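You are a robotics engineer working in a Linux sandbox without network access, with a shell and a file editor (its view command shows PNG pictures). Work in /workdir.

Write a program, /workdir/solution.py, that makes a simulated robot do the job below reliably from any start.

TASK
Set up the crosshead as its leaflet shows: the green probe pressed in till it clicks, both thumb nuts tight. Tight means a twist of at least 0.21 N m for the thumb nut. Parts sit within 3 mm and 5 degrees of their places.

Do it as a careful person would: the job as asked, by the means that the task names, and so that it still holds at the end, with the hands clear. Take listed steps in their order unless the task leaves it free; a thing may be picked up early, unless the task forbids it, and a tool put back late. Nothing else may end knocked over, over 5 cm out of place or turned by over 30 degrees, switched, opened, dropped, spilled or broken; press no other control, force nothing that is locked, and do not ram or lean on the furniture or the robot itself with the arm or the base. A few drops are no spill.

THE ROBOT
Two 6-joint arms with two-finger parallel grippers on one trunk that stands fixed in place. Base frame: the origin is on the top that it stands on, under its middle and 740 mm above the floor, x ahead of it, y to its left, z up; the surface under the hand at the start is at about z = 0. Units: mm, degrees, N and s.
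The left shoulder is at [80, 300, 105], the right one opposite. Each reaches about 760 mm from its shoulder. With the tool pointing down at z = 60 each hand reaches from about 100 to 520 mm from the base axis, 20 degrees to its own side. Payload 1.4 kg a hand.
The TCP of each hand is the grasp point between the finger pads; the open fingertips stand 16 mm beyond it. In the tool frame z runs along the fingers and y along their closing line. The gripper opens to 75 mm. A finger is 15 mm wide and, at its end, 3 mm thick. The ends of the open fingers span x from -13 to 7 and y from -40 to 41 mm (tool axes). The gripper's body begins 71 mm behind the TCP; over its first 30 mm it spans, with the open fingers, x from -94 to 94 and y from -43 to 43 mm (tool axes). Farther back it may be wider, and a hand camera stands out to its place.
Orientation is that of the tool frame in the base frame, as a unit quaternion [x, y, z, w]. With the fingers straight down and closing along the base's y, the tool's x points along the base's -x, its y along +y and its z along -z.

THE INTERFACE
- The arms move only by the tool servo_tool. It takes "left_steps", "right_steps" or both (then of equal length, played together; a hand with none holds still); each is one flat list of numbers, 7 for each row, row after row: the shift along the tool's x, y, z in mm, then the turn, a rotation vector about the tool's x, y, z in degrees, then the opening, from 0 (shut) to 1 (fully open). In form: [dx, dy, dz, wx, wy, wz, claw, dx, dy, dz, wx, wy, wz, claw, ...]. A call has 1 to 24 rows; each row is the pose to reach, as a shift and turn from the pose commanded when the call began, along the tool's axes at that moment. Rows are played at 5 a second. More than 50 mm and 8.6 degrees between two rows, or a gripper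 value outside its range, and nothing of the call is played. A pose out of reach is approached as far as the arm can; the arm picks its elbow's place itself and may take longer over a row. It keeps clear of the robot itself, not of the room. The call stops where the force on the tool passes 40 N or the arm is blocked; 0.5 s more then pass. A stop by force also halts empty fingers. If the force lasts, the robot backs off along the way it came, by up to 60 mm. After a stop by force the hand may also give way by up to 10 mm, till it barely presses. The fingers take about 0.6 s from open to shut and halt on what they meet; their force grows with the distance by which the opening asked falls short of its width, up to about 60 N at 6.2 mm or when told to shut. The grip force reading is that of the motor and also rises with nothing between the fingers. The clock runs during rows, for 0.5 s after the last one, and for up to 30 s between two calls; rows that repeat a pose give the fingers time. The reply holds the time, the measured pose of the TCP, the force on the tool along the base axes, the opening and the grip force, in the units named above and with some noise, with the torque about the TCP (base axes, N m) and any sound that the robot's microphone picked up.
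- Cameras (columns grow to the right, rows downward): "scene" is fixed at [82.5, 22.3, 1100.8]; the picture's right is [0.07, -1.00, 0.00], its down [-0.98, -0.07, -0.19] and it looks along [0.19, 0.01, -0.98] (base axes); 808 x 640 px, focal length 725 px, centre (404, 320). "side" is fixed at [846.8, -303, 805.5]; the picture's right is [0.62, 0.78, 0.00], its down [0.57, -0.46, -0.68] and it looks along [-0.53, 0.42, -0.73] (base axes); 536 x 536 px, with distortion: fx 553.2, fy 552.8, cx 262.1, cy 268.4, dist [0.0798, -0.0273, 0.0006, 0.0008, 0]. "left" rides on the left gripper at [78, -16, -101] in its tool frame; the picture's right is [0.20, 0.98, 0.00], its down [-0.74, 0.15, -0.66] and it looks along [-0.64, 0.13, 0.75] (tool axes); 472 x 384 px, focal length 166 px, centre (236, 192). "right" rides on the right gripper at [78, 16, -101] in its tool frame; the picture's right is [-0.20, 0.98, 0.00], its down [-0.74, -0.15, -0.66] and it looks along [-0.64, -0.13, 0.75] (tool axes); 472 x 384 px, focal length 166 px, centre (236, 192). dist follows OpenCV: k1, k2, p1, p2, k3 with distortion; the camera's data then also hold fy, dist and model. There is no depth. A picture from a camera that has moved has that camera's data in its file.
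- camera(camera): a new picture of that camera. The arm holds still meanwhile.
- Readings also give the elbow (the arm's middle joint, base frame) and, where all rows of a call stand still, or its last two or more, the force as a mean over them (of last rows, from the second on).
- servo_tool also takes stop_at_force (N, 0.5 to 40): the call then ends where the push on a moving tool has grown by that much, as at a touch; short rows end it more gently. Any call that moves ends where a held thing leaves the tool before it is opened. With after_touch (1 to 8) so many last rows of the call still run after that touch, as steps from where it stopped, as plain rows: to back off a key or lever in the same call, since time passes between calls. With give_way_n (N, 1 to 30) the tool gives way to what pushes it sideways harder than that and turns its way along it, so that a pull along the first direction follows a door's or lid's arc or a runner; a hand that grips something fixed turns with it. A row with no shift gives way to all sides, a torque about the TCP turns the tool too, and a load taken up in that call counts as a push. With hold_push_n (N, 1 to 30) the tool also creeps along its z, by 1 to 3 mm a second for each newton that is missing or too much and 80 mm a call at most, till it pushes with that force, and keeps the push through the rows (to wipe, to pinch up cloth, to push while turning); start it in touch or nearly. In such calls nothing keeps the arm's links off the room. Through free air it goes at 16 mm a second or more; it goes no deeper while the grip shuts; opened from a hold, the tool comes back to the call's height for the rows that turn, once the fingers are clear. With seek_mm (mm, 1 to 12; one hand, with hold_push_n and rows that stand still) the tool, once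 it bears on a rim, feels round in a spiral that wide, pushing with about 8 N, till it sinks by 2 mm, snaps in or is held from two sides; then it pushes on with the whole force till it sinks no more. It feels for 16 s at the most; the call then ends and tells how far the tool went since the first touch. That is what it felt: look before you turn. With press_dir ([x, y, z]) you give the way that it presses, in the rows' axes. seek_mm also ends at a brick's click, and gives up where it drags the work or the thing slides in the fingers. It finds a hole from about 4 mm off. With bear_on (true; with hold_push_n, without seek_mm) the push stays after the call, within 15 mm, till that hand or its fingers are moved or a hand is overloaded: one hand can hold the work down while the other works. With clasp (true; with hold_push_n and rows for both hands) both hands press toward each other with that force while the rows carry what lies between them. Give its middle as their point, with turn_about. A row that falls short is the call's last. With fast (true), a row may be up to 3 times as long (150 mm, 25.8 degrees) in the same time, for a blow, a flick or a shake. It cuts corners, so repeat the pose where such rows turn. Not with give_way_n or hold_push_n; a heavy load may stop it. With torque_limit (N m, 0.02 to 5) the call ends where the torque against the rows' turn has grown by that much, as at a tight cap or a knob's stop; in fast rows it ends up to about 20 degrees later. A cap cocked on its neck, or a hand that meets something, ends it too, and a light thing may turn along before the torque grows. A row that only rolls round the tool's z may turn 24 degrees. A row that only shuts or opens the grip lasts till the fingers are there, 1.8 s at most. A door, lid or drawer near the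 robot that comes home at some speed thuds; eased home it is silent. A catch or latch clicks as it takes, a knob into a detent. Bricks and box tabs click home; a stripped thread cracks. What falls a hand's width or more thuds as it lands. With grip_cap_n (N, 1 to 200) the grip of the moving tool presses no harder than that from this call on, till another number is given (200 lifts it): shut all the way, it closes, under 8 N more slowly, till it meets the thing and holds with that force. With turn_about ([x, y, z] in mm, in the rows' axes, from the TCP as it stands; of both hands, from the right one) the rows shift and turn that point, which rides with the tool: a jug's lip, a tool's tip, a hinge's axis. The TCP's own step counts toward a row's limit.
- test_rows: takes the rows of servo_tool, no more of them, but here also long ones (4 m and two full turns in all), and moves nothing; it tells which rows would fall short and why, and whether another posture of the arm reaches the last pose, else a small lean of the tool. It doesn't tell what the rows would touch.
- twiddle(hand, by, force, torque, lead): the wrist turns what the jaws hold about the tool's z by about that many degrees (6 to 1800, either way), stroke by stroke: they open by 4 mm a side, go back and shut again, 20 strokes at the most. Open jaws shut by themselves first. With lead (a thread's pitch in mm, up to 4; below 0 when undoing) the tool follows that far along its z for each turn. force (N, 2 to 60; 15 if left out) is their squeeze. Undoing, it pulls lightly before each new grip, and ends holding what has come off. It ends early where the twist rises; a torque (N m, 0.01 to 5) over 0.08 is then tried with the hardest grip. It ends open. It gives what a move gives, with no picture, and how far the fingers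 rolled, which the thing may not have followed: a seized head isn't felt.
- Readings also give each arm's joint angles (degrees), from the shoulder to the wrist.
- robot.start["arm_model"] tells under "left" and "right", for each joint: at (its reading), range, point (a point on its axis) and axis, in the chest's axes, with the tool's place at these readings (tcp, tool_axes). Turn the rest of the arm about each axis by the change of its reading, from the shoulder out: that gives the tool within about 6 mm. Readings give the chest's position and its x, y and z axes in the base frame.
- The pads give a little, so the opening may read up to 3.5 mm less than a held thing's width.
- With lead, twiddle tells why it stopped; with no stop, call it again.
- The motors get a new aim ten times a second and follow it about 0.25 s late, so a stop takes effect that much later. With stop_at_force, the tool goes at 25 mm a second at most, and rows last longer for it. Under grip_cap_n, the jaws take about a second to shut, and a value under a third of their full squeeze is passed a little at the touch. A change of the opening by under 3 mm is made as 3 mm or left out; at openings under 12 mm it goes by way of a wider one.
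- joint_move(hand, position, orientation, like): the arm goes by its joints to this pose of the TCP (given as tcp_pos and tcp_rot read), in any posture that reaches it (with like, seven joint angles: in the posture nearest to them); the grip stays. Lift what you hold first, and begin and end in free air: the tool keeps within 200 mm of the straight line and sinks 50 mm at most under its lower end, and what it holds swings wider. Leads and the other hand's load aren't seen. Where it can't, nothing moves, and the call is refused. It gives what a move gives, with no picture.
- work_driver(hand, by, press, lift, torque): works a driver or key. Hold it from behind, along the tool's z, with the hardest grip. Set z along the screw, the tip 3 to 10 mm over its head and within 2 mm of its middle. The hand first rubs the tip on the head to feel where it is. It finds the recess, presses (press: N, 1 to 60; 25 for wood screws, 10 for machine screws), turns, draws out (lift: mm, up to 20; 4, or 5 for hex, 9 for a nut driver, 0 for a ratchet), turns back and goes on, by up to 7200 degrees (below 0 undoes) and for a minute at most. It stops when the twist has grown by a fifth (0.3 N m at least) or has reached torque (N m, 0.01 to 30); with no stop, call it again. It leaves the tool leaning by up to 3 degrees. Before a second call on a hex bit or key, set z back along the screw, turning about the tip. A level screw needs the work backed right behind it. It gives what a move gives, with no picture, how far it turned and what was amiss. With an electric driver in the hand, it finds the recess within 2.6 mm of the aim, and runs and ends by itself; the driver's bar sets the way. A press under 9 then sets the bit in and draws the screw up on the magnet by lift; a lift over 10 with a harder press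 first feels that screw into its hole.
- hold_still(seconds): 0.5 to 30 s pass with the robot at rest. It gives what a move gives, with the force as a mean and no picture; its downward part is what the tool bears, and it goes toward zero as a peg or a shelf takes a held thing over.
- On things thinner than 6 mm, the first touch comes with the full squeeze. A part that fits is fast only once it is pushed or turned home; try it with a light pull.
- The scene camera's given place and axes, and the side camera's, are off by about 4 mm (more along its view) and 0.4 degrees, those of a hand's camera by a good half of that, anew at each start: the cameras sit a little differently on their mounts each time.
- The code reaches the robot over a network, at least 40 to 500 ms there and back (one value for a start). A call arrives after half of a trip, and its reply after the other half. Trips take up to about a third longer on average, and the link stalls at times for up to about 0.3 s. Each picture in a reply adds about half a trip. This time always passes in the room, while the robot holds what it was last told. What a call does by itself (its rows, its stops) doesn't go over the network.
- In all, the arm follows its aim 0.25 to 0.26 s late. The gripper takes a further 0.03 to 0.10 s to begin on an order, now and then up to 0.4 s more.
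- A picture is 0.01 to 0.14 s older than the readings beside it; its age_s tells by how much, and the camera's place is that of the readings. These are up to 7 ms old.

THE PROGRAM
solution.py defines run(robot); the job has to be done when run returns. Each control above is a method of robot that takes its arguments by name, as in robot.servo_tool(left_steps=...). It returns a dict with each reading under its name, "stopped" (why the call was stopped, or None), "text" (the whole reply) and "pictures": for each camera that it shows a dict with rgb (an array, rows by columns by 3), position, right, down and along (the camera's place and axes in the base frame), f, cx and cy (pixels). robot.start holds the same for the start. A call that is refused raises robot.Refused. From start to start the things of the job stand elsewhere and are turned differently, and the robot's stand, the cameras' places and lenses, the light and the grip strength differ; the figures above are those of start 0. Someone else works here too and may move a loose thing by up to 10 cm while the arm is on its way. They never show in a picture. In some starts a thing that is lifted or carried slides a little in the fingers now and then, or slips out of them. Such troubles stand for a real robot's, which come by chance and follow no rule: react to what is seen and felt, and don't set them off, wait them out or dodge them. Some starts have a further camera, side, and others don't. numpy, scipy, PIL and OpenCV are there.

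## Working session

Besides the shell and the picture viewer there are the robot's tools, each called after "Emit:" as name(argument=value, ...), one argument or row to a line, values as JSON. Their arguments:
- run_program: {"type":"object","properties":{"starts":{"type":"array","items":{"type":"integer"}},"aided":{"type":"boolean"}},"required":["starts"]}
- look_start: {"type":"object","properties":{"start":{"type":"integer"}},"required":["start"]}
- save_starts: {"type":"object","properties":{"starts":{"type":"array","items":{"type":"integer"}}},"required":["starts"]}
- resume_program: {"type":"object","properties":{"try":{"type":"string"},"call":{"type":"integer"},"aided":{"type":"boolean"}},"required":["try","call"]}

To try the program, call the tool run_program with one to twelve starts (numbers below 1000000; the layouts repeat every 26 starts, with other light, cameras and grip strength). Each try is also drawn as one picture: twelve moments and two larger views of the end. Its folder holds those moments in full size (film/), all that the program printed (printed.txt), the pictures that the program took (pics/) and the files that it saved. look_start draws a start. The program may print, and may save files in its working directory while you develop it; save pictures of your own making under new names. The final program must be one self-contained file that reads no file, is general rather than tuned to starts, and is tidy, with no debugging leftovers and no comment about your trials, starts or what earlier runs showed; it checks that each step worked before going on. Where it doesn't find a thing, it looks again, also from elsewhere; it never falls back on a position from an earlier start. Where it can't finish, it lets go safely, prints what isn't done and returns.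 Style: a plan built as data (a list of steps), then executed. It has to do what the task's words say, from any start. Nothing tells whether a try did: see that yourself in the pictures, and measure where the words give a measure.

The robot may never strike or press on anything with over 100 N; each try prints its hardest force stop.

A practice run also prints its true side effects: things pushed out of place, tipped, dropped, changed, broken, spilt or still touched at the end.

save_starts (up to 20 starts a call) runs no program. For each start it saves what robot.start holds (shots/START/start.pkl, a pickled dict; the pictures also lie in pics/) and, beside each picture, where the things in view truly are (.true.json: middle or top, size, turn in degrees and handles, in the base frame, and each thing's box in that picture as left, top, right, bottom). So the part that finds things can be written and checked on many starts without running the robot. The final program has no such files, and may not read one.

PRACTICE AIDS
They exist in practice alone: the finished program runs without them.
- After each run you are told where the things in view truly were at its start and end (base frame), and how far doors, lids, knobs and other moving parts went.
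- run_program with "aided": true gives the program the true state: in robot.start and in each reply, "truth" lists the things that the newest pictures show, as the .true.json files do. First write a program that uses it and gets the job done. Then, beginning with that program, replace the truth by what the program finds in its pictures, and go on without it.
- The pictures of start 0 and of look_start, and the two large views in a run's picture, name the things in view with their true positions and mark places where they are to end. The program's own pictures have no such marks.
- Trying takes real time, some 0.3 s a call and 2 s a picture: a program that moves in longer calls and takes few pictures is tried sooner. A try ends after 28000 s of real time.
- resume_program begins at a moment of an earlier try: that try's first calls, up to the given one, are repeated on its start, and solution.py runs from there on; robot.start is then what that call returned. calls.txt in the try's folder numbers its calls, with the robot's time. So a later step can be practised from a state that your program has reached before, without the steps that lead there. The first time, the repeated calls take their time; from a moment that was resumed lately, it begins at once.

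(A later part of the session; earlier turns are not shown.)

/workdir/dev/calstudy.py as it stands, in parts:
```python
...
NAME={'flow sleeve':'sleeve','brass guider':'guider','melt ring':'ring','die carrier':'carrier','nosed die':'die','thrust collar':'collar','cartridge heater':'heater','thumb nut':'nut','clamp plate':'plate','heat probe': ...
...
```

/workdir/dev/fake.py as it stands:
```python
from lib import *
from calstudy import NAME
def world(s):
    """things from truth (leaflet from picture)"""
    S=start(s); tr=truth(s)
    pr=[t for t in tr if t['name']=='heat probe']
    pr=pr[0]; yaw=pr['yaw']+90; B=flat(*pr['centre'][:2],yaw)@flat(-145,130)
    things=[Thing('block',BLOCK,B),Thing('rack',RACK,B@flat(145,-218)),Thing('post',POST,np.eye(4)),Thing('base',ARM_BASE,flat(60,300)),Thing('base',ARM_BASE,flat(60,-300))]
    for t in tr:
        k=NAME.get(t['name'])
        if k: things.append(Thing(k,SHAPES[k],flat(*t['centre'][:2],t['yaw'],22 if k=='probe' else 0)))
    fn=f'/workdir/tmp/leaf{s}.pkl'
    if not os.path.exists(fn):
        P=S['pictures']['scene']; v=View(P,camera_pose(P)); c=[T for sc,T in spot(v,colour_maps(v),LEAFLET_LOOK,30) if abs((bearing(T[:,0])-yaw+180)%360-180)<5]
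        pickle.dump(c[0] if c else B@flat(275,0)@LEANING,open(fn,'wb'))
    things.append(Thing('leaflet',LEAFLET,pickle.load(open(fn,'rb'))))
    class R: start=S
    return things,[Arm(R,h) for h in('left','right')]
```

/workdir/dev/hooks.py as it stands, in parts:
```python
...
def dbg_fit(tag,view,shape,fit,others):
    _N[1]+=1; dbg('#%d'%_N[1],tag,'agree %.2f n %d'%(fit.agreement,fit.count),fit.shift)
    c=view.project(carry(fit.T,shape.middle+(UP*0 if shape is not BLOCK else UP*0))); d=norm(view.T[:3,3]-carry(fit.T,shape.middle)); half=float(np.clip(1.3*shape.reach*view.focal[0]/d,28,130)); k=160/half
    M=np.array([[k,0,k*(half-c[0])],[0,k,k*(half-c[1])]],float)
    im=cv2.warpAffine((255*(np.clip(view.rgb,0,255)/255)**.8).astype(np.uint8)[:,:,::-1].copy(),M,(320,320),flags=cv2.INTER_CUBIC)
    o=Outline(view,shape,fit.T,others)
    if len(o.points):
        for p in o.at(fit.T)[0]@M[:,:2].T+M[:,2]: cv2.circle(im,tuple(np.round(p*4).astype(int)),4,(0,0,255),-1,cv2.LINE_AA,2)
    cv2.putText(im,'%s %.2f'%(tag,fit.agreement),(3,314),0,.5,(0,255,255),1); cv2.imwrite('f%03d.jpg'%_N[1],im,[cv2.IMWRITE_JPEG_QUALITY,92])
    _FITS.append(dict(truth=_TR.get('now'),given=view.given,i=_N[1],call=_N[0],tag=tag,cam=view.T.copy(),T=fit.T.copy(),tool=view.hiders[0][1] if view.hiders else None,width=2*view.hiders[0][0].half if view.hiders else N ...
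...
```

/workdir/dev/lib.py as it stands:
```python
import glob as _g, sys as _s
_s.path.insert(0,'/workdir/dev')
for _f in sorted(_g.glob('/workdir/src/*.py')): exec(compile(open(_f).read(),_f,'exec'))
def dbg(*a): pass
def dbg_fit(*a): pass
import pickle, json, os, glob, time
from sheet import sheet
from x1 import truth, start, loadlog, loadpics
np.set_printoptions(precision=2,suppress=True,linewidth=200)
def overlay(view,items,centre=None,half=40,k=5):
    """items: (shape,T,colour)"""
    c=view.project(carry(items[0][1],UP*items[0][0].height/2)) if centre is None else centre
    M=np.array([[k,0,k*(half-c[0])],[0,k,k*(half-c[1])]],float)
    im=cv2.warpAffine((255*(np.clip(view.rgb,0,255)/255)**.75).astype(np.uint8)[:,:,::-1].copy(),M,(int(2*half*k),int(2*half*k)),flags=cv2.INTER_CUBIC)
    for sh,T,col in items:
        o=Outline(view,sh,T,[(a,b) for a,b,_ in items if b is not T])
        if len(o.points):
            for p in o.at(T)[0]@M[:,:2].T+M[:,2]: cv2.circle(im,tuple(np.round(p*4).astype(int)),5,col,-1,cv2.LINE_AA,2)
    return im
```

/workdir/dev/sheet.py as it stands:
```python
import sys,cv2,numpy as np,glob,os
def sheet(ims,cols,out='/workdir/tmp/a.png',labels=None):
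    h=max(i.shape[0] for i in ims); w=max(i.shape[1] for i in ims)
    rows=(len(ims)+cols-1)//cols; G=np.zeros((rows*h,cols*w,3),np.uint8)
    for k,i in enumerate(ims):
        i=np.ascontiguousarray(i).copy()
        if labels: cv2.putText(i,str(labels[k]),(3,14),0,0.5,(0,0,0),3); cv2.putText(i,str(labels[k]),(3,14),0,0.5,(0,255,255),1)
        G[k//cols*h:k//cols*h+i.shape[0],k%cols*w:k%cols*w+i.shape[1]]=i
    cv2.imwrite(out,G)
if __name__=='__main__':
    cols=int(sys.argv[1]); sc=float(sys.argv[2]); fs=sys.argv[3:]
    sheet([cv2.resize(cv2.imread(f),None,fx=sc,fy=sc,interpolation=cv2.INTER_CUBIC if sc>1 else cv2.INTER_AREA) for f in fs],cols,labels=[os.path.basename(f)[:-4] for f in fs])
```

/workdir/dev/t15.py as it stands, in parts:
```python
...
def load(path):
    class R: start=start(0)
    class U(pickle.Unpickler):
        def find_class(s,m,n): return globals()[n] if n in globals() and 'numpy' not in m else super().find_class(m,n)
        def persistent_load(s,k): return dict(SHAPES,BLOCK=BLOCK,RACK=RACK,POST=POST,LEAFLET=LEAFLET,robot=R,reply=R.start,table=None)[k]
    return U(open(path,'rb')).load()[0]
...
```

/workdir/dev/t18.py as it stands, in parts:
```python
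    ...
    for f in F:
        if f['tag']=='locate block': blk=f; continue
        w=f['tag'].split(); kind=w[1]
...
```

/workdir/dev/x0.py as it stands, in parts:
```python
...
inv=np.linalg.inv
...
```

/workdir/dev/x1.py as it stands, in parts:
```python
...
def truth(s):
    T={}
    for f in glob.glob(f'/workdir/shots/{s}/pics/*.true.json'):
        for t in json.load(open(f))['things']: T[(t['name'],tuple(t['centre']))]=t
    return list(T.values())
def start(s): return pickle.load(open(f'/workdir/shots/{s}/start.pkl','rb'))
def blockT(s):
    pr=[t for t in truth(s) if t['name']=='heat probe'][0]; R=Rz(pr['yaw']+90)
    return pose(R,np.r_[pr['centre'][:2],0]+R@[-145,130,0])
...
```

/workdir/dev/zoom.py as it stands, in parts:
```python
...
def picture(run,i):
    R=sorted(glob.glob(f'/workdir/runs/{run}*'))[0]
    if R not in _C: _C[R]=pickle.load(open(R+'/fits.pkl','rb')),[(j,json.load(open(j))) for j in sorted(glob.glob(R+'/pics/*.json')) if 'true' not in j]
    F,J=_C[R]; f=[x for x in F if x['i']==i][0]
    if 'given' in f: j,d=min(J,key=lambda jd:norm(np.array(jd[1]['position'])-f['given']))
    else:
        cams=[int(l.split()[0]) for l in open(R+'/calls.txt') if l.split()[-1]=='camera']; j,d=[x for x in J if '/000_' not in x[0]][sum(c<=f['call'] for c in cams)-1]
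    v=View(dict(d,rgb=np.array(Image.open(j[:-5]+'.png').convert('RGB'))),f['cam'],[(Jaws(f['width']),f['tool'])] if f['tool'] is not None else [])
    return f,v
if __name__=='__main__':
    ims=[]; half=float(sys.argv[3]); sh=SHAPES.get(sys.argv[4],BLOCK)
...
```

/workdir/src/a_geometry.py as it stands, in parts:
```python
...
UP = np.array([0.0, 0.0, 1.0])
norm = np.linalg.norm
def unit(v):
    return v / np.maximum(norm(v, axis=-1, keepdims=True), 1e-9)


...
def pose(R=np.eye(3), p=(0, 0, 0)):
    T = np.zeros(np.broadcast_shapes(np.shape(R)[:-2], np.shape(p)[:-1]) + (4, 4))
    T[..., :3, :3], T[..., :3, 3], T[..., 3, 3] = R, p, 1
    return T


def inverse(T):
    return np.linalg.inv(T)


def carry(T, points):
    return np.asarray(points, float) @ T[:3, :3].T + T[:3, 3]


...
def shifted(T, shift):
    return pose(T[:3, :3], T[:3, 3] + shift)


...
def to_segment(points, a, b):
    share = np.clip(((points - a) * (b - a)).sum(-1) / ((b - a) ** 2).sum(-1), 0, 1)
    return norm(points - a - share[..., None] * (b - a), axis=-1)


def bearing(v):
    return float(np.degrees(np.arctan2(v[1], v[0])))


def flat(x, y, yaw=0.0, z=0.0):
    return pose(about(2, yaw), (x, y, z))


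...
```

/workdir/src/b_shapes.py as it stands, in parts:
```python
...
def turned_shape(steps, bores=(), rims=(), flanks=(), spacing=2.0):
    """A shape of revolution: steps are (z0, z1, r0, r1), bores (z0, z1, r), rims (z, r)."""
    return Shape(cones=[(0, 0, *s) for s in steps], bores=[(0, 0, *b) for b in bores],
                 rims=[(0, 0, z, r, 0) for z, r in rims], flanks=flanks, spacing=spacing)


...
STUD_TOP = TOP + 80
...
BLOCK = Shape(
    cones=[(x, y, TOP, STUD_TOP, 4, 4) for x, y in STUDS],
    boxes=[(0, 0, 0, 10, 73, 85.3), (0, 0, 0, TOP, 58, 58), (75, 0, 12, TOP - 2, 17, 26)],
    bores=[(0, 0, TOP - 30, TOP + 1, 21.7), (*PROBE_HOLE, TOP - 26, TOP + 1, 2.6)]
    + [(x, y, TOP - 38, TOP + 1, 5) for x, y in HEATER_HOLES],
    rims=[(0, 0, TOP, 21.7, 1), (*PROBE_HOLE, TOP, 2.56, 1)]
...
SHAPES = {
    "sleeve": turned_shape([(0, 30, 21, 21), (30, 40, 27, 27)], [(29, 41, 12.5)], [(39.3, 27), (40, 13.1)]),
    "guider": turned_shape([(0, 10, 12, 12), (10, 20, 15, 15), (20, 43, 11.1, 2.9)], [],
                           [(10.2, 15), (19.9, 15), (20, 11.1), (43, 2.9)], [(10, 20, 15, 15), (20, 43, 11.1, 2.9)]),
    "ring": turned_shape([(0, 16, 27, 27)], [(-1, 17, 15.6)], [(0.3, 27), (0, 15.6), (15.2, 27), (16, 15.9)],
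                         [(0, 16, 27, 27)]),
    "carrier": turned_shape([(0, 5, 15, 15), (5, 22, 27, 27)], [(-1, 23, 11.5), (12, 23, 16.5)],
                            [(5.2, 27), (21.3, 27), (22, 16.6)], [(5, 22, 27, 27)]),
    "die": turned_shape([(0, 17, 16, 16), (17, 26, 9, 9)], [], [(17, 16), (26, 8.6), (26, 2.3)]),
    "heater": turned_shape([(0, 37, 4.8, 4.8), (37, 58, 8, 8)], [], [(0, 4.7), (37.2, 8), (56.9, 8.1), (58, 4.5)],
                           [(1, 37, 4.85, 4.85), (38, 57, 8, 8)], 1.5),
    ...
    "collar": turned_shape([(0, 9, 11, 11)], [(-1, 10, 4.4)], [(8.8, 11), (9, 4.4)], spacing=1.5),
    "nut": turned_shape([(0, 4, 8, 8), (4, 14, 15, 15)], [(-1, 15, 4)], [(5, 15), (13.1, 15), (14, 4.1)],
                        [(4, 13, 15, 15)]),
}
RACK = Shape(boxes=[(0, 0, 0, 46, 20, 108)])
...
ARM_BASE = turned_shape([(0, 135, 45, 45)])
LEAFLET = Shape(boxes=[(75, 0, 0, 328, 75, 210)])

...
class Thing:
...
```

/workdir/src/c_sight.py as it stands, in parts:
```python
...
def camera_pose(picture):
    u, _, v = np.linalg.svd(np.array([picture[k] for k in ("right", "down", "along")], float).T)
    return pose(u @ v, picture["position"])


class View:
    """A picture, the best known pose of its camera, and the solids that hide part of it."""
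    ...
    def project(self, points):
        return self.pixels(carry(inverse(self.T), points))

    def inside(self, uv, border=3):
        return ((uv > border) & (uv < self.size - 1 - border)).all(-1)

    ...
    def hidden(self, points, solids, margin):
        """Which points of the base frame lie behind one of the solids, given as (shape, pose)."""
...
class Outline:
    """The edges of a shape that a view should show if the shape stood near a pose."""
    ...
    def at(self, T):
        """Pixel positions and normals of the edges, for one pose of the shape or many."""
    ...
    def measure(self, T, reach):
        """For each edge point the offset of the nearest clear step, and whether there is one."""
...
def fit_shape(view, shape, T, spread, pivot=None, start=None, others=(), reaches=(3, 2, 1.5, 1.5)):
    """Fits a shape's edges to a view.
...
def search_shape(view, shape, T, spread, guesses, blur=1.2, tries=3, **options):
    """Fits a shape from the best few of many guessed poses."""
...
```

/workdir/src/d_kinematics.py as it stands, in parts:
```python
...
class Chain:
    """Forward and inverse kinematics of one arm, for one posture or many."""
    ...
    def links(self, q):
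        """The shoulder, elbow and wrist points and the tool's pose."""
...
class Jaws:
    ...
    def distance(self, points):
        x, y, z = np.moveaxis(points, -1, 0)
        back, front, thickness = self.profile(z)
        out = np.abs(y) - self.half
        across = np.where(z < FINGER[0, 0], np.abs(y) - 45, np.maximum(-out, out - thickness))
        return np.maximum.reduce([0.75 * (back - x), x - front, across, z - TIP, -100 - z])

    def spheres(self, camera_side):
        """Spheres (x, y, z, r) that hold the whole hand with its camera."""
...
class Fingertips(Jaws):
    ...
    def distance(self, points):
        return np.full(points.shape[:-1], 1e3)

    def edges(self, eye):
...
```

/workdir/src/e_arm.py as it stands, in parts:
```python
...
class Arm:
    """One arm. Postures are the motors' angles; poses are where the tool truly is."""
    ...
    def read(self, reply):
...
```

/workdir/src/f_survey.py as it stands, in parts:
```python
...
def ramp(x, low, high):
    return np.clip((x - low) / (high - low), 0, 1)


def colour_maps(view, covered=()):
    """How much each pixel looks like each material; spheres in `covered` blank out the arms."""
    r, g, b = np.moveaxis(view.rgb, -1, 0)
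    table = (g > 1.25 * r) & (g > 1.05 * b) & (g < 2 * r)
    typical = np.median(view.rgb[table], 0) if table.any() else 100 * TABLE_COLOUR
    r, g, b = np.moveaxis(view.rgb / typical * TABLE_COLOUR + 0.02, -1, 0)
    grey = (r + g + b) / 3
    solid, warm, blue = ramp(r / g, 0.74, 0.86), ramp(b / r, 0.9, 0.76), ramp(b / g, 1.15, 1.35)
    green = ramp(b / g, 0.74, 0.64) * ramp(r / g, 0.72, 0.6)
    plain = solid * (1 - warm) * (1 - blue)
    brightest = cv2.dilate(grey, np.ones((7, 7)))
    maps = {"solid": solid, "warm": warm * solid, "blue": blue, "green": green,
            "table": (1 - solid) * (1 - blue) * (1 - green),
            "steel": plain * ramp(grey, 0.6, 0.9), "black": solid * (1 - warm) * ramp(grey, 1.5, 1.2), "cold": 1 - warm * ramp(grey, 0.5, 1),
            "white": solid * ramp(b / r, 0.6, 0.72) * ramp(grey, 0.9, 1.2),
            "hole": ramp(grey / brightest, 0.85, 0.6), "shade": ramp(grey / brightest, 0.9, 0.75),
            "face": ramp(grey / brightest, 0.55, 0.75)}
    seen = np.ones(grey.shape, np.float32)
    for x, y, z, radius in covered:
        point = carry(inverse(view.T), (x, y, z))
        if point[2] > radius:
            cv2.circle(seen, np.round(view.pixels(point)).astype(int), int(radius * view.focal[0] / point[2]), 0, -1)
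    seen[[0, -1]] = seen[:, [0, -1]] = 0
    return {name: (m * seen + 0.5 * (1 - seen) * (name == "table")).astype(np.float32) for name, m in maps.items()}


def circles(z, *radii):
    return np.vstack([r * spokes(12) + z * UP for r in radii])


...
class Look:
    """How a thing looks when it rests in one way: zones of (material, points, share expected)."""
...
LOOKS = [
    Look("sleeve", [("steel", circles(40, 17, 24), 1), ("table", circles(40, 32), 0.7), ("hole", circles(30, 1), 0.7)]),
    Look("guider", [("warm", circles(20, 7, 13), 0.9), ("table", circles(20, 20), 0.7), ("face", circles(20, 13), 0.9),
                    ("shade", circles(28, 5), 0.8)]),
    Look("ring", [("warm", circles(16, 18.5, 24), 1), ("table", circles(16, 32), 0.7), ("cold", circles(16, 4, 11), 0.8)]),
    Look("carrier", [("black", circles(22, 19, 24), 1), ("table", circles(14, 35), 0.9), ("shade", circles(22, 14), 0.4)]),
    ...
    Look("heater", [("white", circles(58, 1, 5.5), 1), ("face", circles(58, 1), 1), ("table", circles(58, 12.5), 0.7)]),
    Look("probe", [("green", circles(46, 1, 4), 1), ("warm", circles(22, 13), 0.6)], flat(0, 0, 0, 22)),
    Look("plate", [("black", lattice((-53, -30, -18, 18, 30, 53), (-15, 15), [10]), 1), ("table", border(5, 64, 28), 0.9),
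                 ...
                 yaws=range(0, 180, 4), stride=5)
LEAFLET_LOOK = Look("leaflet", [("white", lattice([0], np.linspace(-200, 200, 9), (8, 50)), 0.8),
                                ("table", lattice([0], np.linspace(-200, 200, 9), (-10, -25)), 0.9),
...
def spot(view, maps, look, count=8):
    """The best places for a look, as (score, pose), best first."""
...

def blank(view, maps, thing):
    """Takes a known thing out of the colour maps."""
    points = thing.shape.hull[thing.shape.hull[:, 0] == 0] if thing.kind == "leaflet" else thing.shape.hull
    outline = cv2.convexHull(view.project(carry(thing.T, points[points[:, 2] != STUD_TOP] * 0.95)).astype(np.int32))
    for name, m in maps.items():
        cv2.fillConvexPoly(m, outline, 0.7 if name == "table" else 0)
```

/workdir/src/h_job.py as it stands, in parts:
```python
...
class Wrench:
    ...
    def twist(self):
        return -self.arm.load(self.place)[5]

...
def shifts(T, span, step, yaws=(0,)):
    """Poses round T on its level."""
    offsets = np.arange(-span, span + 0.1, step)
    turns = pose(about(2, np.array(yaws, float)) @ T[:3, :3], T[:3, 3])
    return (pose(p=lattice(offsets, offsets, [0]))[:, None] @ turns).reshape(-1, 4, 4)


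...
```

```bash
cd /workdir/dev; cat > fit3.py <<'E'
"""fit3.py runglob kind : rim/flank dims anchored on the truth"""
from zoom import *
from calstudy import NAME
from x1 import blockT
import sys,dataclasses
def collect(pat,kind):
    out=[]
    for run in sorted(glob.glob('/workdir/runs/'+pat+'*')):
        s=int(run.split('start')[1]); F=pickle.load(open(run+'/fits.pkl','rb')); B=blockT(s%26); blk=None
        for f in F:
            if f['tag']=='locate block': blk=f; continue
            if f['tag'] not in('locate '+kind,'grip '+kind) or f['agree']<.55 or not f.get('truth'): continue
            hide=[]
            if blk is None or blk['call']!=f['call']:
                if f['tag'][0]=='l' and f['T'][2,3]<28: out.append((*picture(os.path.basename(run),f['i']),shifted(f['T'],(0,0,-f['T'][2,3]+(22 if kind=='probe' else 0))),np.array([6,6,1.5,.5,.5,.01]),[(RACK,flat(*f['T'][:2,3]))] if kind=='probe' else []))
                continue
            M=blk['T']@inverse(B); c=carry(f['T'],SHAPES[kind].middle)
            tr=[carry(M,t['centre']) for t in f['truth'] if NAME.get(t['name'])==kind]
            if not tr: continue
            e=min(tr,key=lambda t:norm(c-t))-c
            if norm(e)<8 and (f['tag'][0]=='g' or kind=='nut'): out.append((*picture(os.path.basename(run),f['i']),shifted(f['T'],e),np.array([.6,.6,.6,.5,.7,.01]),[]))
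    return out
def fit(data,make,x0,sig,rounds=5):
    x=np.array(x0,float); poses=[d[0]['T'] for d in data]; piv=pose(p=make(x).middle)
    for it in range(rounds):
        sh=make(x); H=np.diag(1/np.array(sig)**2.); g=(x-x0)/np.array(sig)**2.; tot=[]; errs=[]
        for k,(f,v,T0,spread,hide) in enumerate(data):
            ft=fit_shape(v,sh,T0,spread,T0@piv,poses[k],hide,reaches=(2,1.5)); poses[k]=T=ft.T
            eye=carry(inverse(T),v.T[:3,3]); o=Outline(v,sh,T,hide); P0=sh.edges(eye)[0]
            if len(o.points)<12: continue
            idx=[np.argmin(norm(P0-p,axis=1)) for p in o.points]
            target,normal,w=o.measure(T,1.5); e=((o.at(T)[0]-target)*normal).sum(1); w=w/(1+(e/.4)**2)**2
            Jp=np.array([((o.at(T@piv@twist(d)@inverse(piv))[0]-target)*normal).sum(1)-e for d in .01*np.eye(6)]).T/.01
            Jx=[]
            for d in 1e-3*np.eye(len(x)):
                P=make(x+d).edges(eye)[0]
                Jx.append((((v.project(carry(T,P[idx]))-target)*normal).sum(1)-e)/1e-3 if len(P)==len(P0) else 0*e)
            Jx=np.array(Jx).T; A=np.linalg.inv(Jp.T@(w[:,None]*Jp)+np.diag(spread**-2.)); B=Jx.T@(w[:,None]*Jp)
            H+=Jx.T@(w[:,None]*Jx)-B@A@B.T; g+=Jx.T@(w*e)-B@A@(Jp.T@(w*e)+ft.shift/spread**2); tot.append(ft.agreement)
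        x=x-np.linalg.solve(H,g)
    print('  ',x,'agree %.2f'%np.mean(tot))
    return make(x),poses
def free(sh,data):
    e=[]
    for f,v,T0,spread,hide in data:
        if spread[0]<1:
            T=fit_shape(v,sh,T0,np.array([6,6,6,.5,.7,.01]),T0@pose(p=sh.middle),f['T'],hide).T; d=carry(T,sh.middle)-carry(T0,sh.middle); e.append(d@unit(carry(T0,sh.middle)-v.T[:3,3]))
    return 'along ray %.2f +- %.2f (%d)'%(np.mean(e),np.std(e),len(e))
if __name__=='__main__':
  for kind in sys.argv[2:]:
    S=SHAPES[kind]; data=collect(sys.argv[1],kind); nr=len(S.rims); print(kind,len(data),free(S,data))
    x0=[v for r in S.rims for v in r[2:4]]+[v for f in S.flanks for v in f[2:]]; print('  ',np.array(x0))
    make=lambda x: dataclasses.replace(S,rims=[(*r[:2],x[2*i],x[2*i+1],r[4]) for i,r in enumerate(S.rims)],flanks=[(*f[:2],x[2*nr+2*i],x[2*nr+2*i+1]) for i,f in enumerate(S.flanks)])
    sh,poses=fit(data,make,x0,[.4]*len(x0)); print('  ',free(sh,data))
    pick=[k for k,d in enumerate(data) if d[3][0]<1][::2][:4]
    cv2.imwrite(f'/workdir/tmp/{kind}.png',np.hstack([overlay(data[k][1],[(sh,poses[k],(0,0,255))] if j%2 else [],data[k][1].project(carry(poses[k],sh.middle)),40,4) for j,k in enumerate(pick)]))
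E
time python fit3.py 026 sleeve guider ring carrier die heater probe collar nut; python sheet.py 1 1 ../tmp/{guider,carrier,nut}.png
```

```text
sleeve 15 along ray 0.11 +- 0.64 (5)
   [39.3 27.  40.  13.1]
   [39.26 26.72 40.32 13.05] agree 0.83
   along ray -1.35 +- 0.44 (5)
guider 18 along ray 3.11 +- 0.86 (8)
   [10.2 15.  19.9 15.  20.  11.1 43.   2.9 15.  15.  11.1  2.9]
   [10.47 14.56 20.07 14.86 20.53 10.87 42.89  3.1  14.71 14.78 11.09  2.91] agree 0.75
   along ray 1.43 +- 0.81 (8)
ring 13 along ray 0.67 +- 0.25 (4)
   [ 0.3 27.   0.  15.6 15.2 27.  16.  15.9 27.  27. ]
   [ 0.35 26.88  0.2  15.73 15.35 26.95 15.95 15.95 26.6  26.95] agree 0.81
   along ray 0.49 +- 0.34 (4)
carrier 13 along ray 2.34 +- 0.28 (4)
   [ 5.2 27.  21.3 27.  22.  16.6 27.  27. ]
   [ 5.66 26.51 21.49 26.76 21.6  16.41 26.61 26.82] agree 0.74
   along ray 1.04 +- 0.21 (4)
die 12 along ray 0.73 +- 0.08 (4)
   [17.  16.  26.   8.6 26.   2.3]
   [17.25 16.21 26.27  8.53 26.22  2.38] agree 0.89
   along ray 1.61 +- 0.19 (4)
heater 51 along ray -0.14 +- 1.84 (19)
   [ 0.    4.7  37.2   8.   56.9   8.1  58.    4.5   4.85  4.85  8.    8.  ]
   [ 0.82  4.67 37.98  7.95 57.44  8.12 58.49  4.47  4.88  4.89  7.95  7.93] agree 0.81
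   along ray 0.05 +- 1.75 (19)
probe 12 along ray -1.02 +- 1.02 (6)
   [ 0.    1.1  24.1   6.8  46.    6.8   2.25  2.25  6.9   6.9 ]
   [-0.03  1.11 24.24  6.68 46.31  6.63  2.38  2.66  6.73  6.6 ] agree 0.90
   along ray -0.76 +- 0.65 (6)
collar 18 along ray 1.23 +- 1.21 (6)
   [ 8.8 11.   9.   4.4]
   [ 9.15 10.93  9.07  4.22] agree 0.86
   along ray 1.82 +- 0.94 (6)
nut 34 along ray 4.77 +- 1.06 (24)
   [ 5.  15.  13.1 15.  14.   4.1 15.  15. ]
   [ 5.51 14.21 13.49 14.83 14.41  3.91 14.58 14.64] agree 0.83
   along ray 1.66 +- 0.91 (24)
real	0m17.039s
user	0m16.216s
sys	0m0.569s
```

View /workdir/tmp/a.png

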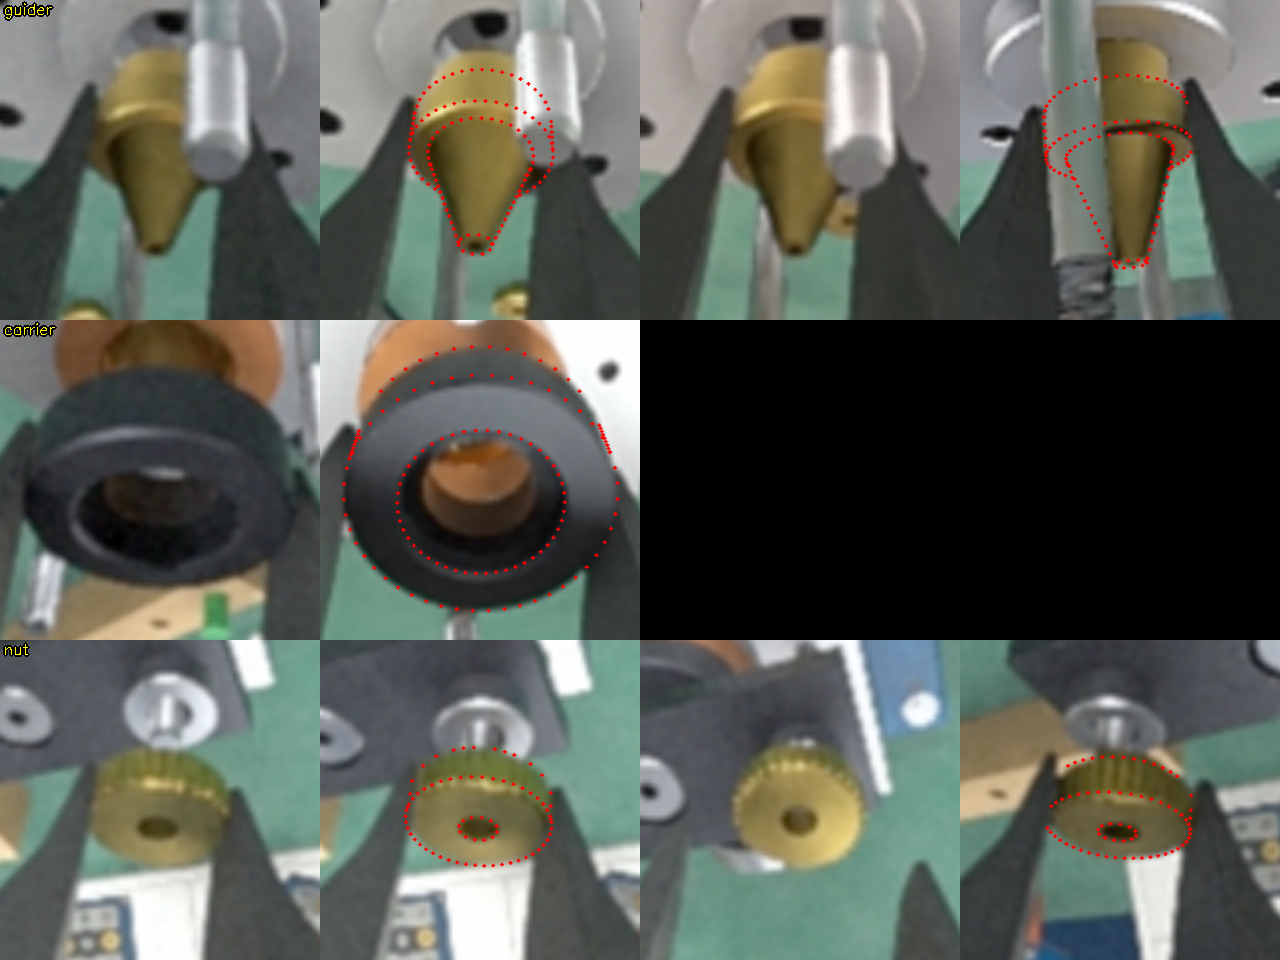

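```bash
cd /workdir; python - <<'E'
import re
p='src/b_shapes.py'; s=open(p).read()
a=s.index('    "guider": turned_shape'); b=s.index('    "ring": turned_shape')
s=s[:a]+'''    "guider": turned_shape([(0, 10, 12, 12), (10, 20, 15, 15), (20, 43, 11.1, 2.9)], [],
                           [(0.3, 12), (10.5, 14.6), (20, 14.8), (20.5, 10.9), (43, 3)],
                           [(0, 10, 12, 12), (10, 20, 14.7, 14.7), (20, 43, 11.1, 2.9)]),
'''+s[b:]
s=s.replace('''[(5, 15), (13.1, 15), (14, 4.1)],
                        [(4, 13, 15, 15)])''','''[(5.5, 14.2), (13.5, 14.7), (14.4, 3.9)],
                        [(4, 13, 14.5, 14.5)])''')
open(p,'w').write(s)
E
cd dev; sed -i 's/np.array(\[.6,.6,.6,.5,.7,.01\])/np.array([.25,.25,.25,.5,.7,.01])/; s/\[.4\]\*len(x0))/[.6]*len(x0),10)/' fit3.py; python fit3.py 026 sleeve guider ring carrier die heater probe collar nut
```

```text
sleeve 15 along ray 0.11 +- 0.64 (5)
   [39.3 27.  40.  13.1]
   [39.47 26.64 40.52 13.  ] agree 0.82
   along ray -1.45 +- 0.46 (5)
guider 18 along ray 1.06 +- 0.98 (8)
   [ 0.3 12.  10.5 14.6 20.  14.8 20.5 10.9 43.   3.  12.  12.  14.7 14.7 11.1  2.9]
   [ 0.79 11.55 11.   14.31 20.28 14.82 20.95 10.85 42.99  3.15 11.94 12.02 14.64 14.68 11.12  3.  ] agree 0.77
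   along ray 0.19 +- 0.49 (8)
ring 13 along ray 0.67 +- 0.25 (4)
   [ 0.3 27.   0.  15.6 15.2 27.  16.  15.9 27.  27. ]
   [ 0.44 26.78  0.41 15.78 15.7  26.92 16.03 15.83 26.55 26.86] agree 0.80
   along ray 0.76 +- 0.45 (4)
carrier 13 along ray 2.34 +- 0.28 (4)
   [ 5.2 27.  21.3 27.  22.  16.6 27.  27. ]
   [ 5.83 26.18 21.96 26.68 21.63 16.2  26.63 26.72] agree 0.73
   along ray 0.72 +- 0.27 (4)
die 12 along ray 0.73 +- 0.08 (4)
   [17.  16.  26.   8.6 26.   2.3]
   [17.71 16.2  26.68  8.51 26.59  2.36] agree 0.87
   along ray 1.66 +- 0.15 (4)
heater 51 along ray -0.14 +- 1.84 (19)
   [ 0.    4.7  37.2   8.   56.9   8.1  58.    4.5   4.85  4.85  8.    8.  ]
   [ 1.31  4.69 38.38  7.95 57.69  8.1  58.63  4.45  4.87  4.86  7.93  7.92] agree 0.80
   along ray -0.51 +- 1.68 (19)
probe 12 along ray -1.02 +- 1.02 (6)
   [ 0.    1.1  24.1   6.8  46.    6.8   2.25  2.25  6.9   6.9 ]
   [ 0.01  1.03 24.5   6.57 46.54  6.45  2.43  2.7   6.72  6.6 ] agree 0.88
   along ray -0.78 +- 0.32 (6)
collar 18 along ray 1.23 +- 1.21 (6)
   [ 8.8 11.   9.   4.4]
   [ 9.4  10.92  9.13  4.12] agree 0.87
   along ray 2.02 +- 0.55 (6)
nut 34 along ray 0.95 +- 0.88 (24)
   [ 5.5 14.2 13.5 14.7 14.4  3.9 14.5 14.5]
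   [ 5.47 13.89 13.84 14.47 14.68  3.89 14.5  14.5 ] agree 0.87
   along ray 0.28 +- 1.11 (24)
```

```bash
cd /workdir; python - <<'E'
p='src/b_shapes.py'; s=open(p).read()
def rep(a,b):
    global s
    assert a in s,a
    s=s.replace(a,b)
rep('''[(0.3, 12), (10.5, 14.6), (20, 14.8), (20.5, 10.9), (43, 3)],
                           [(0, 10, 12, 12), (10, 20, 14.7, 14.7), (20, 43, 11.1, 2.9)]''','''[(0.6, 11.6), (10.8, 14.4), (20.2, 14.8), (20.8, 10.9), (43, 3.1)],
                           [(0, 10, 12, 12), (10, 20, 14.7, 14.7), (20, 43, 11.1, 3)]''')
rep('''[(0.3, 27), (0, 15.6), (15.2, 27), (16, 15.9)],
                         [(0, 16, 27, 27)]''','''[(0.4, 26.8), (0.2, 15.7), (15.5, 26.9), (16, 15.9)],
                         [(0, 16, 26.7, 26.7)]''')
rep('[(5.2, 27), (21.3, 27), (22, 16.6)], [(5, 22, 27, 27)]','[(5.7, 26.3), (21.7, 26.7), (21.7, 16.3)], [(5, 22, 26.6, 26.6)]')
rep('[(5.5, 14.2), (13.5, 14.7), (14.4, 3.9)]','[(5.5, 14), (13.7, 14.5), (14.5, 3.9)]')
rep('[(0, 4.7), (37.2, 8), (56.9, 8.1), (58, 4.5)]','[(0.8, 4.7), (37.9, 8), (57.4, 8.1), (58.4, 4.5)]')
open(p,'w').write(s)
E
grep -c rocked runs/026*/log.txt | paste -s; cat dev/t6.py; python - <<'E'
import sys; sys.path.insert(0,'/workdir/dev')
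from lib import *
from calstudy import NAME
for s in range(26):
    tr={}
    for k in range(4): tr.update({(t['name'],tuple(t['centre'])):t for t in truth(s+26*k)})
    tr=list(tr.values()); o=[]
    for t in tr:
        if t['name'] not in NAME and 'leaflet' not in t['name']:
            d=min((norm(np.subtract(t['centre'],p['centre'])[:2]),NAME[p['name']]) for p in tr if p['name'] in NAME); o.append('%s(%d,%d) %d %s'%(t['name'][:6],*t['centre'][:2],*d))
            if s==0: print(t)
    print(s,sum(t['name'] in NAME for t in tr),*o,sep=' | ')
E
```

```text
runs/026_start0/log.txt:5	runs/026_start1/log.txt:0	runs/026_start2/log.txt:0	runs/026_start3/log.txt:0	runs/026_start4/log.txt:5	runs/026_start5/log.txt:0
from fake import *
import sys
for s in map(int,sys.argv[1:]):
    things,arms=world(s); B=things[0].T; t0=time.time(); out=[]
    for action,seat in PLAN:
        if action is not Job.fit: continue
        kind=seat.kind; cand=[t for t in things if t.kind==kind and not t.fitted]
        if not cand: out.append(kind[:3]+':-'); continue
        goal=B@flat(*seat.place[:2],90,seat.place[2]); w=GRIPS[kind][0]
        put=np.array([grasp_costs(a,kind,goal,w+8,seat.rise,things)[1].min(1) for a in arms])
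        takes=np.array([[grasp_costs(a,kind,t.T,min(75,w+16),lift_height(t),[o for o in things if o is not t])[1].min(1) for a in arms] for t in cand])
        c=put+takes+np.abs(TILTS-10)/10; k,i,j=np.unravel_index(c.argmin(),c.shape); t=cand[k]; r=min(norm((t.place-a.chain.base)[:2]) for a in arms)
        if c.min()>13: out.append(kind[:3]+':'+('%s%d(%d)'%('LR'[i],TILTS[j],c.min()) if np.isfinite(c.min()) else ('RELAY%d'%r if np.isfinite(takes[k]).any() else 'FAR%d'%r)+('' if np.isfinite(put).any() else '!NOPUT')))
        t.T=goal; t.fitted=True
    print(s,np.round(B[:2,3]),round(bearing(B[:,0])),*out,flush=True)
{'name': 'die polish tin', 'centre': [680.0, -405.0, 18.0], 'size': [59.0, 59.0, 35.0], 'yaw': -42.0, 'tilt': 0, 'foot_top_z': [0.0, 35.0]}
0 | 15 | die po(680,-405) 265 heater
1 | 15
2 | 15 | die po(680,-405) 365 collar
3 | 15 | copper(710,-345) 159 nut
4 | 15 | toolin(650,305) 263 guider
5 | 15 | copper(293,-357) 148 heater | die po(194,-414) 194 nut
6 | 15 | toolin(244,392) 258 carrier
7 | 15 | copper(293,-357) 161 heater
8 | 15
9 | 15
10 | 15 | toolin(244,392) 361 carrier
11 | 15 | toolin(650,305) 277 guider
12 | 15
13 | 15
14 | 15 | toolin(244,392) 308 die
15 | 15
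16 | 15
17 | 15
18 | 15 | toolin(650,305) 206 die
19 | 15
20 | 15 | toolin(244,392) 353 guider
21 | 15 | toolin(650,305) 343 carrier
22 | 15 | die po(680,-405) 320 collar
23 | 15
24 | 15
25 | 15
```

```bash
cd /workdir; cat dev/fake.py; python - <<'E'
import sys; sys.path.insert(0,'/workdir/dev')
from lib import *
from calstudy import NAME
for s in range(104):
    tr={}
    for k in range(4): tr.update({(t['name'],tuple(t['centre'])):t for t in truth(s%26+26*k)})
    S=start(s); P=S['pictures']['scene']; v=View(P,camera_pose(P)); o=[]
    for t in tr.values():
        if t['name'] in NAME:
            c=np.array(t['centre'],float); u=v.project(c)
            if not v.inside(u,12): o.append('%s out %s'%(NAME[t['name']],u.round()))
            d=to_segment(np.linspace(0,900,91)[:,None]*UP,c,v.T[:3,3])
            if d.min()<45: o.append('%s pole %d@%d'%(NAME[t['name']],d.min(),10*d.argmin()))
    if o or 'side' not in S['pictures']: print(s,v.T[:3,3].round(),'side' in S['pictures'],*o)
print(Chain(S,'left').low,Chain(S,'left').high)
E
```

```text
from lib import *
from calstudy import NAME
def world(s):
    """things from truth (leaflet from picture)"""
    S=start(s); tr=truth(s)
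    pr=[t for t in tr if t['name']=='heat probe']
    pr=pr[0]; yaw=pr['yaw']+90; B=flat(*pr['centre'][:2],yaw)@flat(-145,130)
    things=[Thing('block',BLOCK,B),Thing('rack',RACK,B@flat(145,-218)),Thing('post',POST,np.eye(4)),Thing('base',ARM_BASE,flat(60,300)),Thing('base',ARM_BASE,flat(60,-300))]
    for t in tr:
        k=NAME.get(t['name'])
        if k: things.append(Thing(k,SHAPES[k],flat(*t['centre'][:2],t['yaw'],22 if k=='probe' else 0)))
    fn=f'/workdir/tmp/leaf{s}.pkl'
    if not os.path.exists(fn):
        P=S['pictures']['scene']; v=View(P,camera_pose(P)); c=[T for sc,T in spot(v,colour_maps(v),LEAFLET_LOOK,30) if abs((bearing(T[:,0])-yaw+180)%360-180)<5]
        pickle.dump(c[0] if c else B@flat(275,0)@LEANING,open(fn,'wb'))
    things.append(Thing('leaflet',LEAFLET,pickle.load(open(fn,'rb'))))
    class R: start=S
    return things,[Arm(R,h) for h in('left','right')]
18 [ -10.  179. 1125.] True heater out [364.  -6.]
24 [-223.  145. 1437.] True heater pole 33@880
29 [ -72.  -48. 1068.] True sleeve pole 25@900 guider pole 11@730 ring pole 4@900 carrier pole 2@850 die pole 18@900 collar pole 17@810 heater pole 39@900
38 [ -89. -208. 1406.] True guider pole 25@770 ring pole 22@880 die pole 37@900
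45 [-87.  23. 638.] True plate pole 22@500 collar pole 6@510 heater pole 1@550 heater pole 30@530 heater pole 21@470 nut pole 22@570 nut pole 18@550 probe pole 33@550
61 [ -77. -154. 1400.] True guider pole 10@900 carrier pole 35@900
64 [-143. -132. 1408.] True guider pole 23@820 ring pole 34@900 heater pole 23@810
96 [   6.  166. 1134.] True heater out [361.  -7.]
100 [-146.   32. 1376.] True plate pole 16@900 nut pole 30@900
[-148.  -88.    2.  -88.    2. -118.] [173. 118. 175.  88. 178. 118.]
```

```bash
cd /workdir/dev; python sheet.py 4 0.5 ../shots/{29,45,18,64}/pics/000_scene.png ../shots/{29,45,18,64}/pics/000_side.png && echo ok
```

```text
ok
```

View /workdir/tmp/a.png

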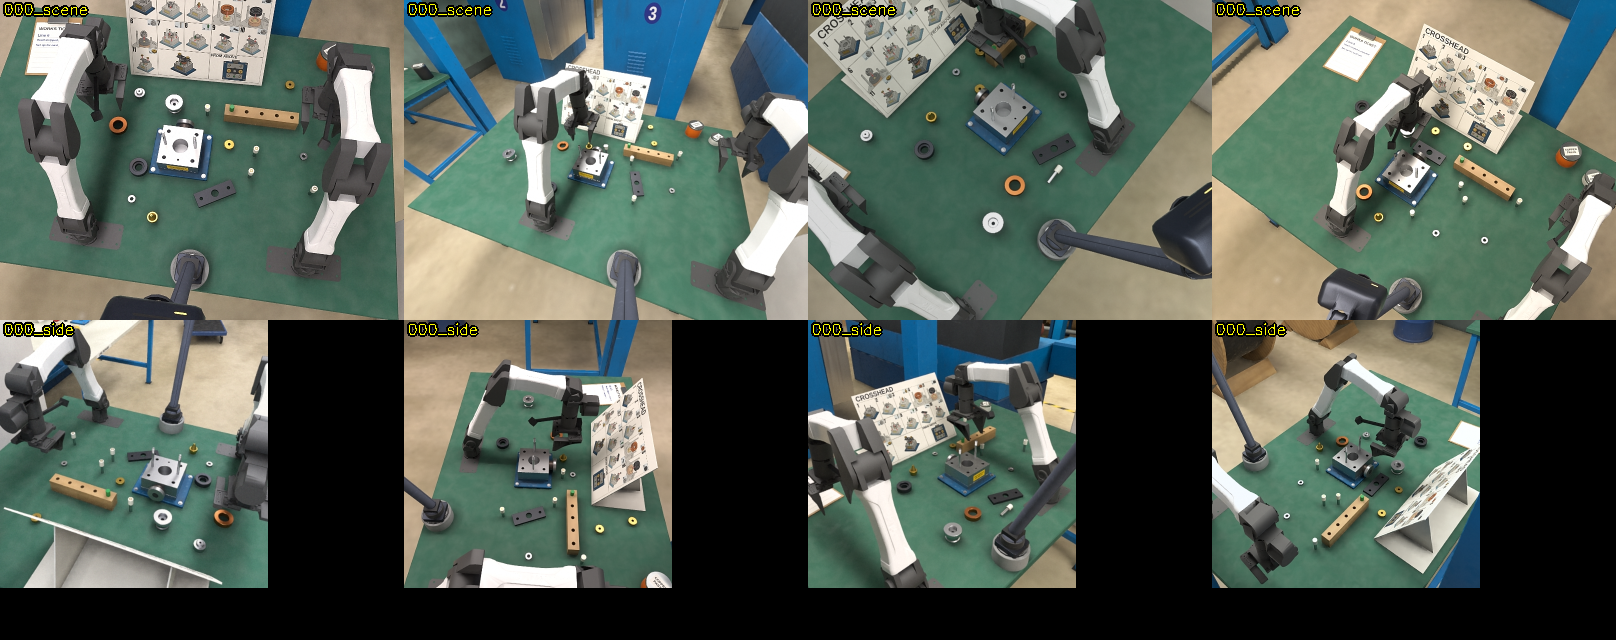

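```bash
cd /workdir; cat > dev/ed.py <<'E'
class Ed:
    def __init__(s,n):
        import glob; s.p=glob.glob('/workdir/src/%s*.py'%n)[0]; s.s=open(s.p).read()
    def rep(s,a,b):
        assert s.s.count(a)==1,(s.s.count(a),a); s.s=s.s.replace(a,b); return s
    def cut(s,a,b,new=''):
        """replace from a up to (not including) b"""
        i=s.s.index(a); j=s.s.index(b,i+1) if b else len(s.s); old=s.s[i:j]; s.s=s.s[:i]+new+s.s[j:]; return old
    def save(s): open(s.p,'w').write(s.s)
E
python - <<'E'
import sys; sys.path.insert(0,'/workdir/dev')
from ed import Ed
e=Ed('f_')
e.rep('''    typical = np.median''','''    glare = ramp(np.minimum(r, g), 205, 235) * ramp(b / (r + 1), 0.97, 0.88)
    typical = np.median''')
e.cut('    maps = {"solid"','    seen = np.ones','''    maps = {"solid": solid, "warm": np.maximum(warm * solid, glare), "blue": blue, "green": green,
            "table": (1 - solid) * (1 - blue) * (1 - green), "cold": 1 - warm * ramp(grey, 0.5, 1),
            "steel": plain * ramp(grey, 0.6, 0.9), "black": solid * (1 - warm) * ramp(grey, 1.5, 1.2),
            "white": solid * ramp(b / r, 0.6, 0.72) * ramp(grey, 0.9, 1.2),
            "hole": ramp(grey / brightest, 0.85, 0.6), "shade": ramp(grey / brightest, 0.9, 0.75),
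            "face": ramp(grey / brightest, 0.55, 0.75)}
''')
e.rep('green = ramp(b / g, 0.74, 0.64) * ramp(r / g, 0.72, 0.6)','green = ramp(b / g, 0.76, 0.68) * ramp(r / g, 0.76, 0.66)')
e.rep('("warm", circles(22, 13), 0.6)]','("warm", circles(24, 14), 0.55)]')
e.rep('''LEAFLET_LOOK = ''','''TIN_LOOK = Look("tin", [("solid", circles(45, 6, 15, 24), 1), ("table", circles(25, 52), 0.6)], stride=4)
LEAFLET_LOOK = ''')
e.cut('def blank(',None,'''def blank(view, maps, thing):
    """Takes a known thing out of the colour maps."""
    points = thing.shape.hull[thing.shape.hull[:, 0] == 0] if thing.kind == "leaflet" else thing.shape.hull
    outline = cv2.convexHull(view.project(carry(thing.T, points[points[:, 2] < 400] * 0.95)).astype(np.int32))
    for name, m in maps.items():
        cv2.fillConvexPoly(m, outline, 0.7 if name == "table" else 0)


def spot_parts(view, maps, kinds, hiders):
    """What may be loose parts of these kinds, as (score, thing), best first."""
    found = []
    for look in LOOKS:
        shape, spread = SHAPES[look.kind], np.array([3, 3, 0, 0, 0, 5 * (len(look.yaws) > 1)])
        for score, T in spot(view, maps, look) if look.kind in kinds else ():
            fit = fit_shape(view, shape, T, spread, pose(p=T[:3, 3]), others=hiders)
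            found.append((score * min(1, fit.agreement / 0.7) ** 0.5, Thing(look.kind, shape, fit.T)))
    return sorted(found, key=lambda f: -f[0])


def overlap(a, b):
    inner = carry(inverse(a.T) @ b.T, (b.shape.hull - b.shape.middle) * 0.7 + b.shape.middle)
    return a.shape.distance(inner).min() < 0 or norm((a.place - b.place)[:2]) < 15
''')
e.rep('points[points[:, 2] < 400]','points[points[:, 2] != STUD_TOP]')
e.save()
e=Ed('b_'); e.rep('LEAFLET = ','TIN = turned_shape([(0, 62, 40, 40)])\nLEAFLET = ').save()
E
cat > dev/t19.py <<'E'
"""survey candidates for starts -> tmp/cand_<s>.pkl"""
from lib import *
from calstudy import NAME
from x1 import blockT
import sys
def covered(S):
    out=[]
    for h in ('left','right'):
        class R: start=S
        a=Arm(R,h); out.append(a.spheres(a.q,75)); sh,el,wr,_=a.chain.links(a.q); out.append([(*(sh+u*(el-sh)),50) for u in np.linspace(0,1,6)])
    return np.vstack(out)
def alltruth(s):
    tr={}
    for k in range(4): tr.update({(t['name'],tuple(t['centre'])):t for t in truth(s%26+26*k)})
    return list(tr.values())
if __name__=='__main__':
  for s in map(int,sys.argv[1:]):
    S=start(s); out={}; B=blockT(s%26); cov=covered(S)
    for cam in ('scene','side'):
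        P=S['pictures'][cam]; v=View(P,camera_pose(P)); maps=colour_maps(v,cov)
        f=search_shape(v,BLOCK,B,np.array([20,20,5,0,0,1]),shifts(B,30,2),reaches=(4,3,2,1.5))
        if f.agreement>.5: v.T=B@inverse(f.T)@v.T
        things=[Thing('block',BLOCK,B),Thing('base',ARM_BASE,flat(60,300)),Thing('base',ARM_BASE,flat(60,-300))]
        c=[T for sc,T in spot(v,maps,LEAFLET_LOOK,30) if abs((bearing(T[:,0])-bearing(B[:,0])+180)%360-180)<5] if cam=='scene' else c
        if c: things.append(Thing('leaflet',LEAFLET,c[0]))
        for t in things: blank(v,maps,t)
        found=spot_parts(v,maps,SHAPES,[(RACK,B@flat(145,-218))])
        vis=[t for t in alltruth(s) if t['name'] in NAME and v.inside(v.project(np.array(t['centre'],float)),14) and (to_segment(cov[:,:3],np.array(t['centre'],float),v.T[:3,3])-cov[:,3]).min()>20
             and not v.hidden(np.array([t['centre']],float),[(x.shape,x.T) for x in things]+[(RACK,B@flat(145,-218))]*(t['name']!='heat probe'),12)[0]]
        for sc,t in found:
            if sc>.8: blank(v,maps,t)
        blank(v,maps,Thing('rack',RACK,B@flat(145,-218)))
        out[cam]=(f.agreement,[(sc,t.kind,t.T) for sc,t in found],vis,[(sc,T[:2,3]) for sc,T in spot(v,maps,TIN_LOOK,5)])
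    pickle.dump(out,open(f'/workdir/tmp/cand_{s}.pkl','wb'))
E
cd dev; export OMP_NUM_THREADS=1 OPENBLAS_NUM_THREADS=1; (python t19.py $(seq 0 2 103) > ../tmp/o1 2>&1 &) ; (python t19.py $(seq 1 2 103) > ../tmp/o2 2>&1 &); sleep 45; cat ../tmp/o1 ../tmp/o2; ls ../tmp/cand* | wc -l
```

```text
18
```

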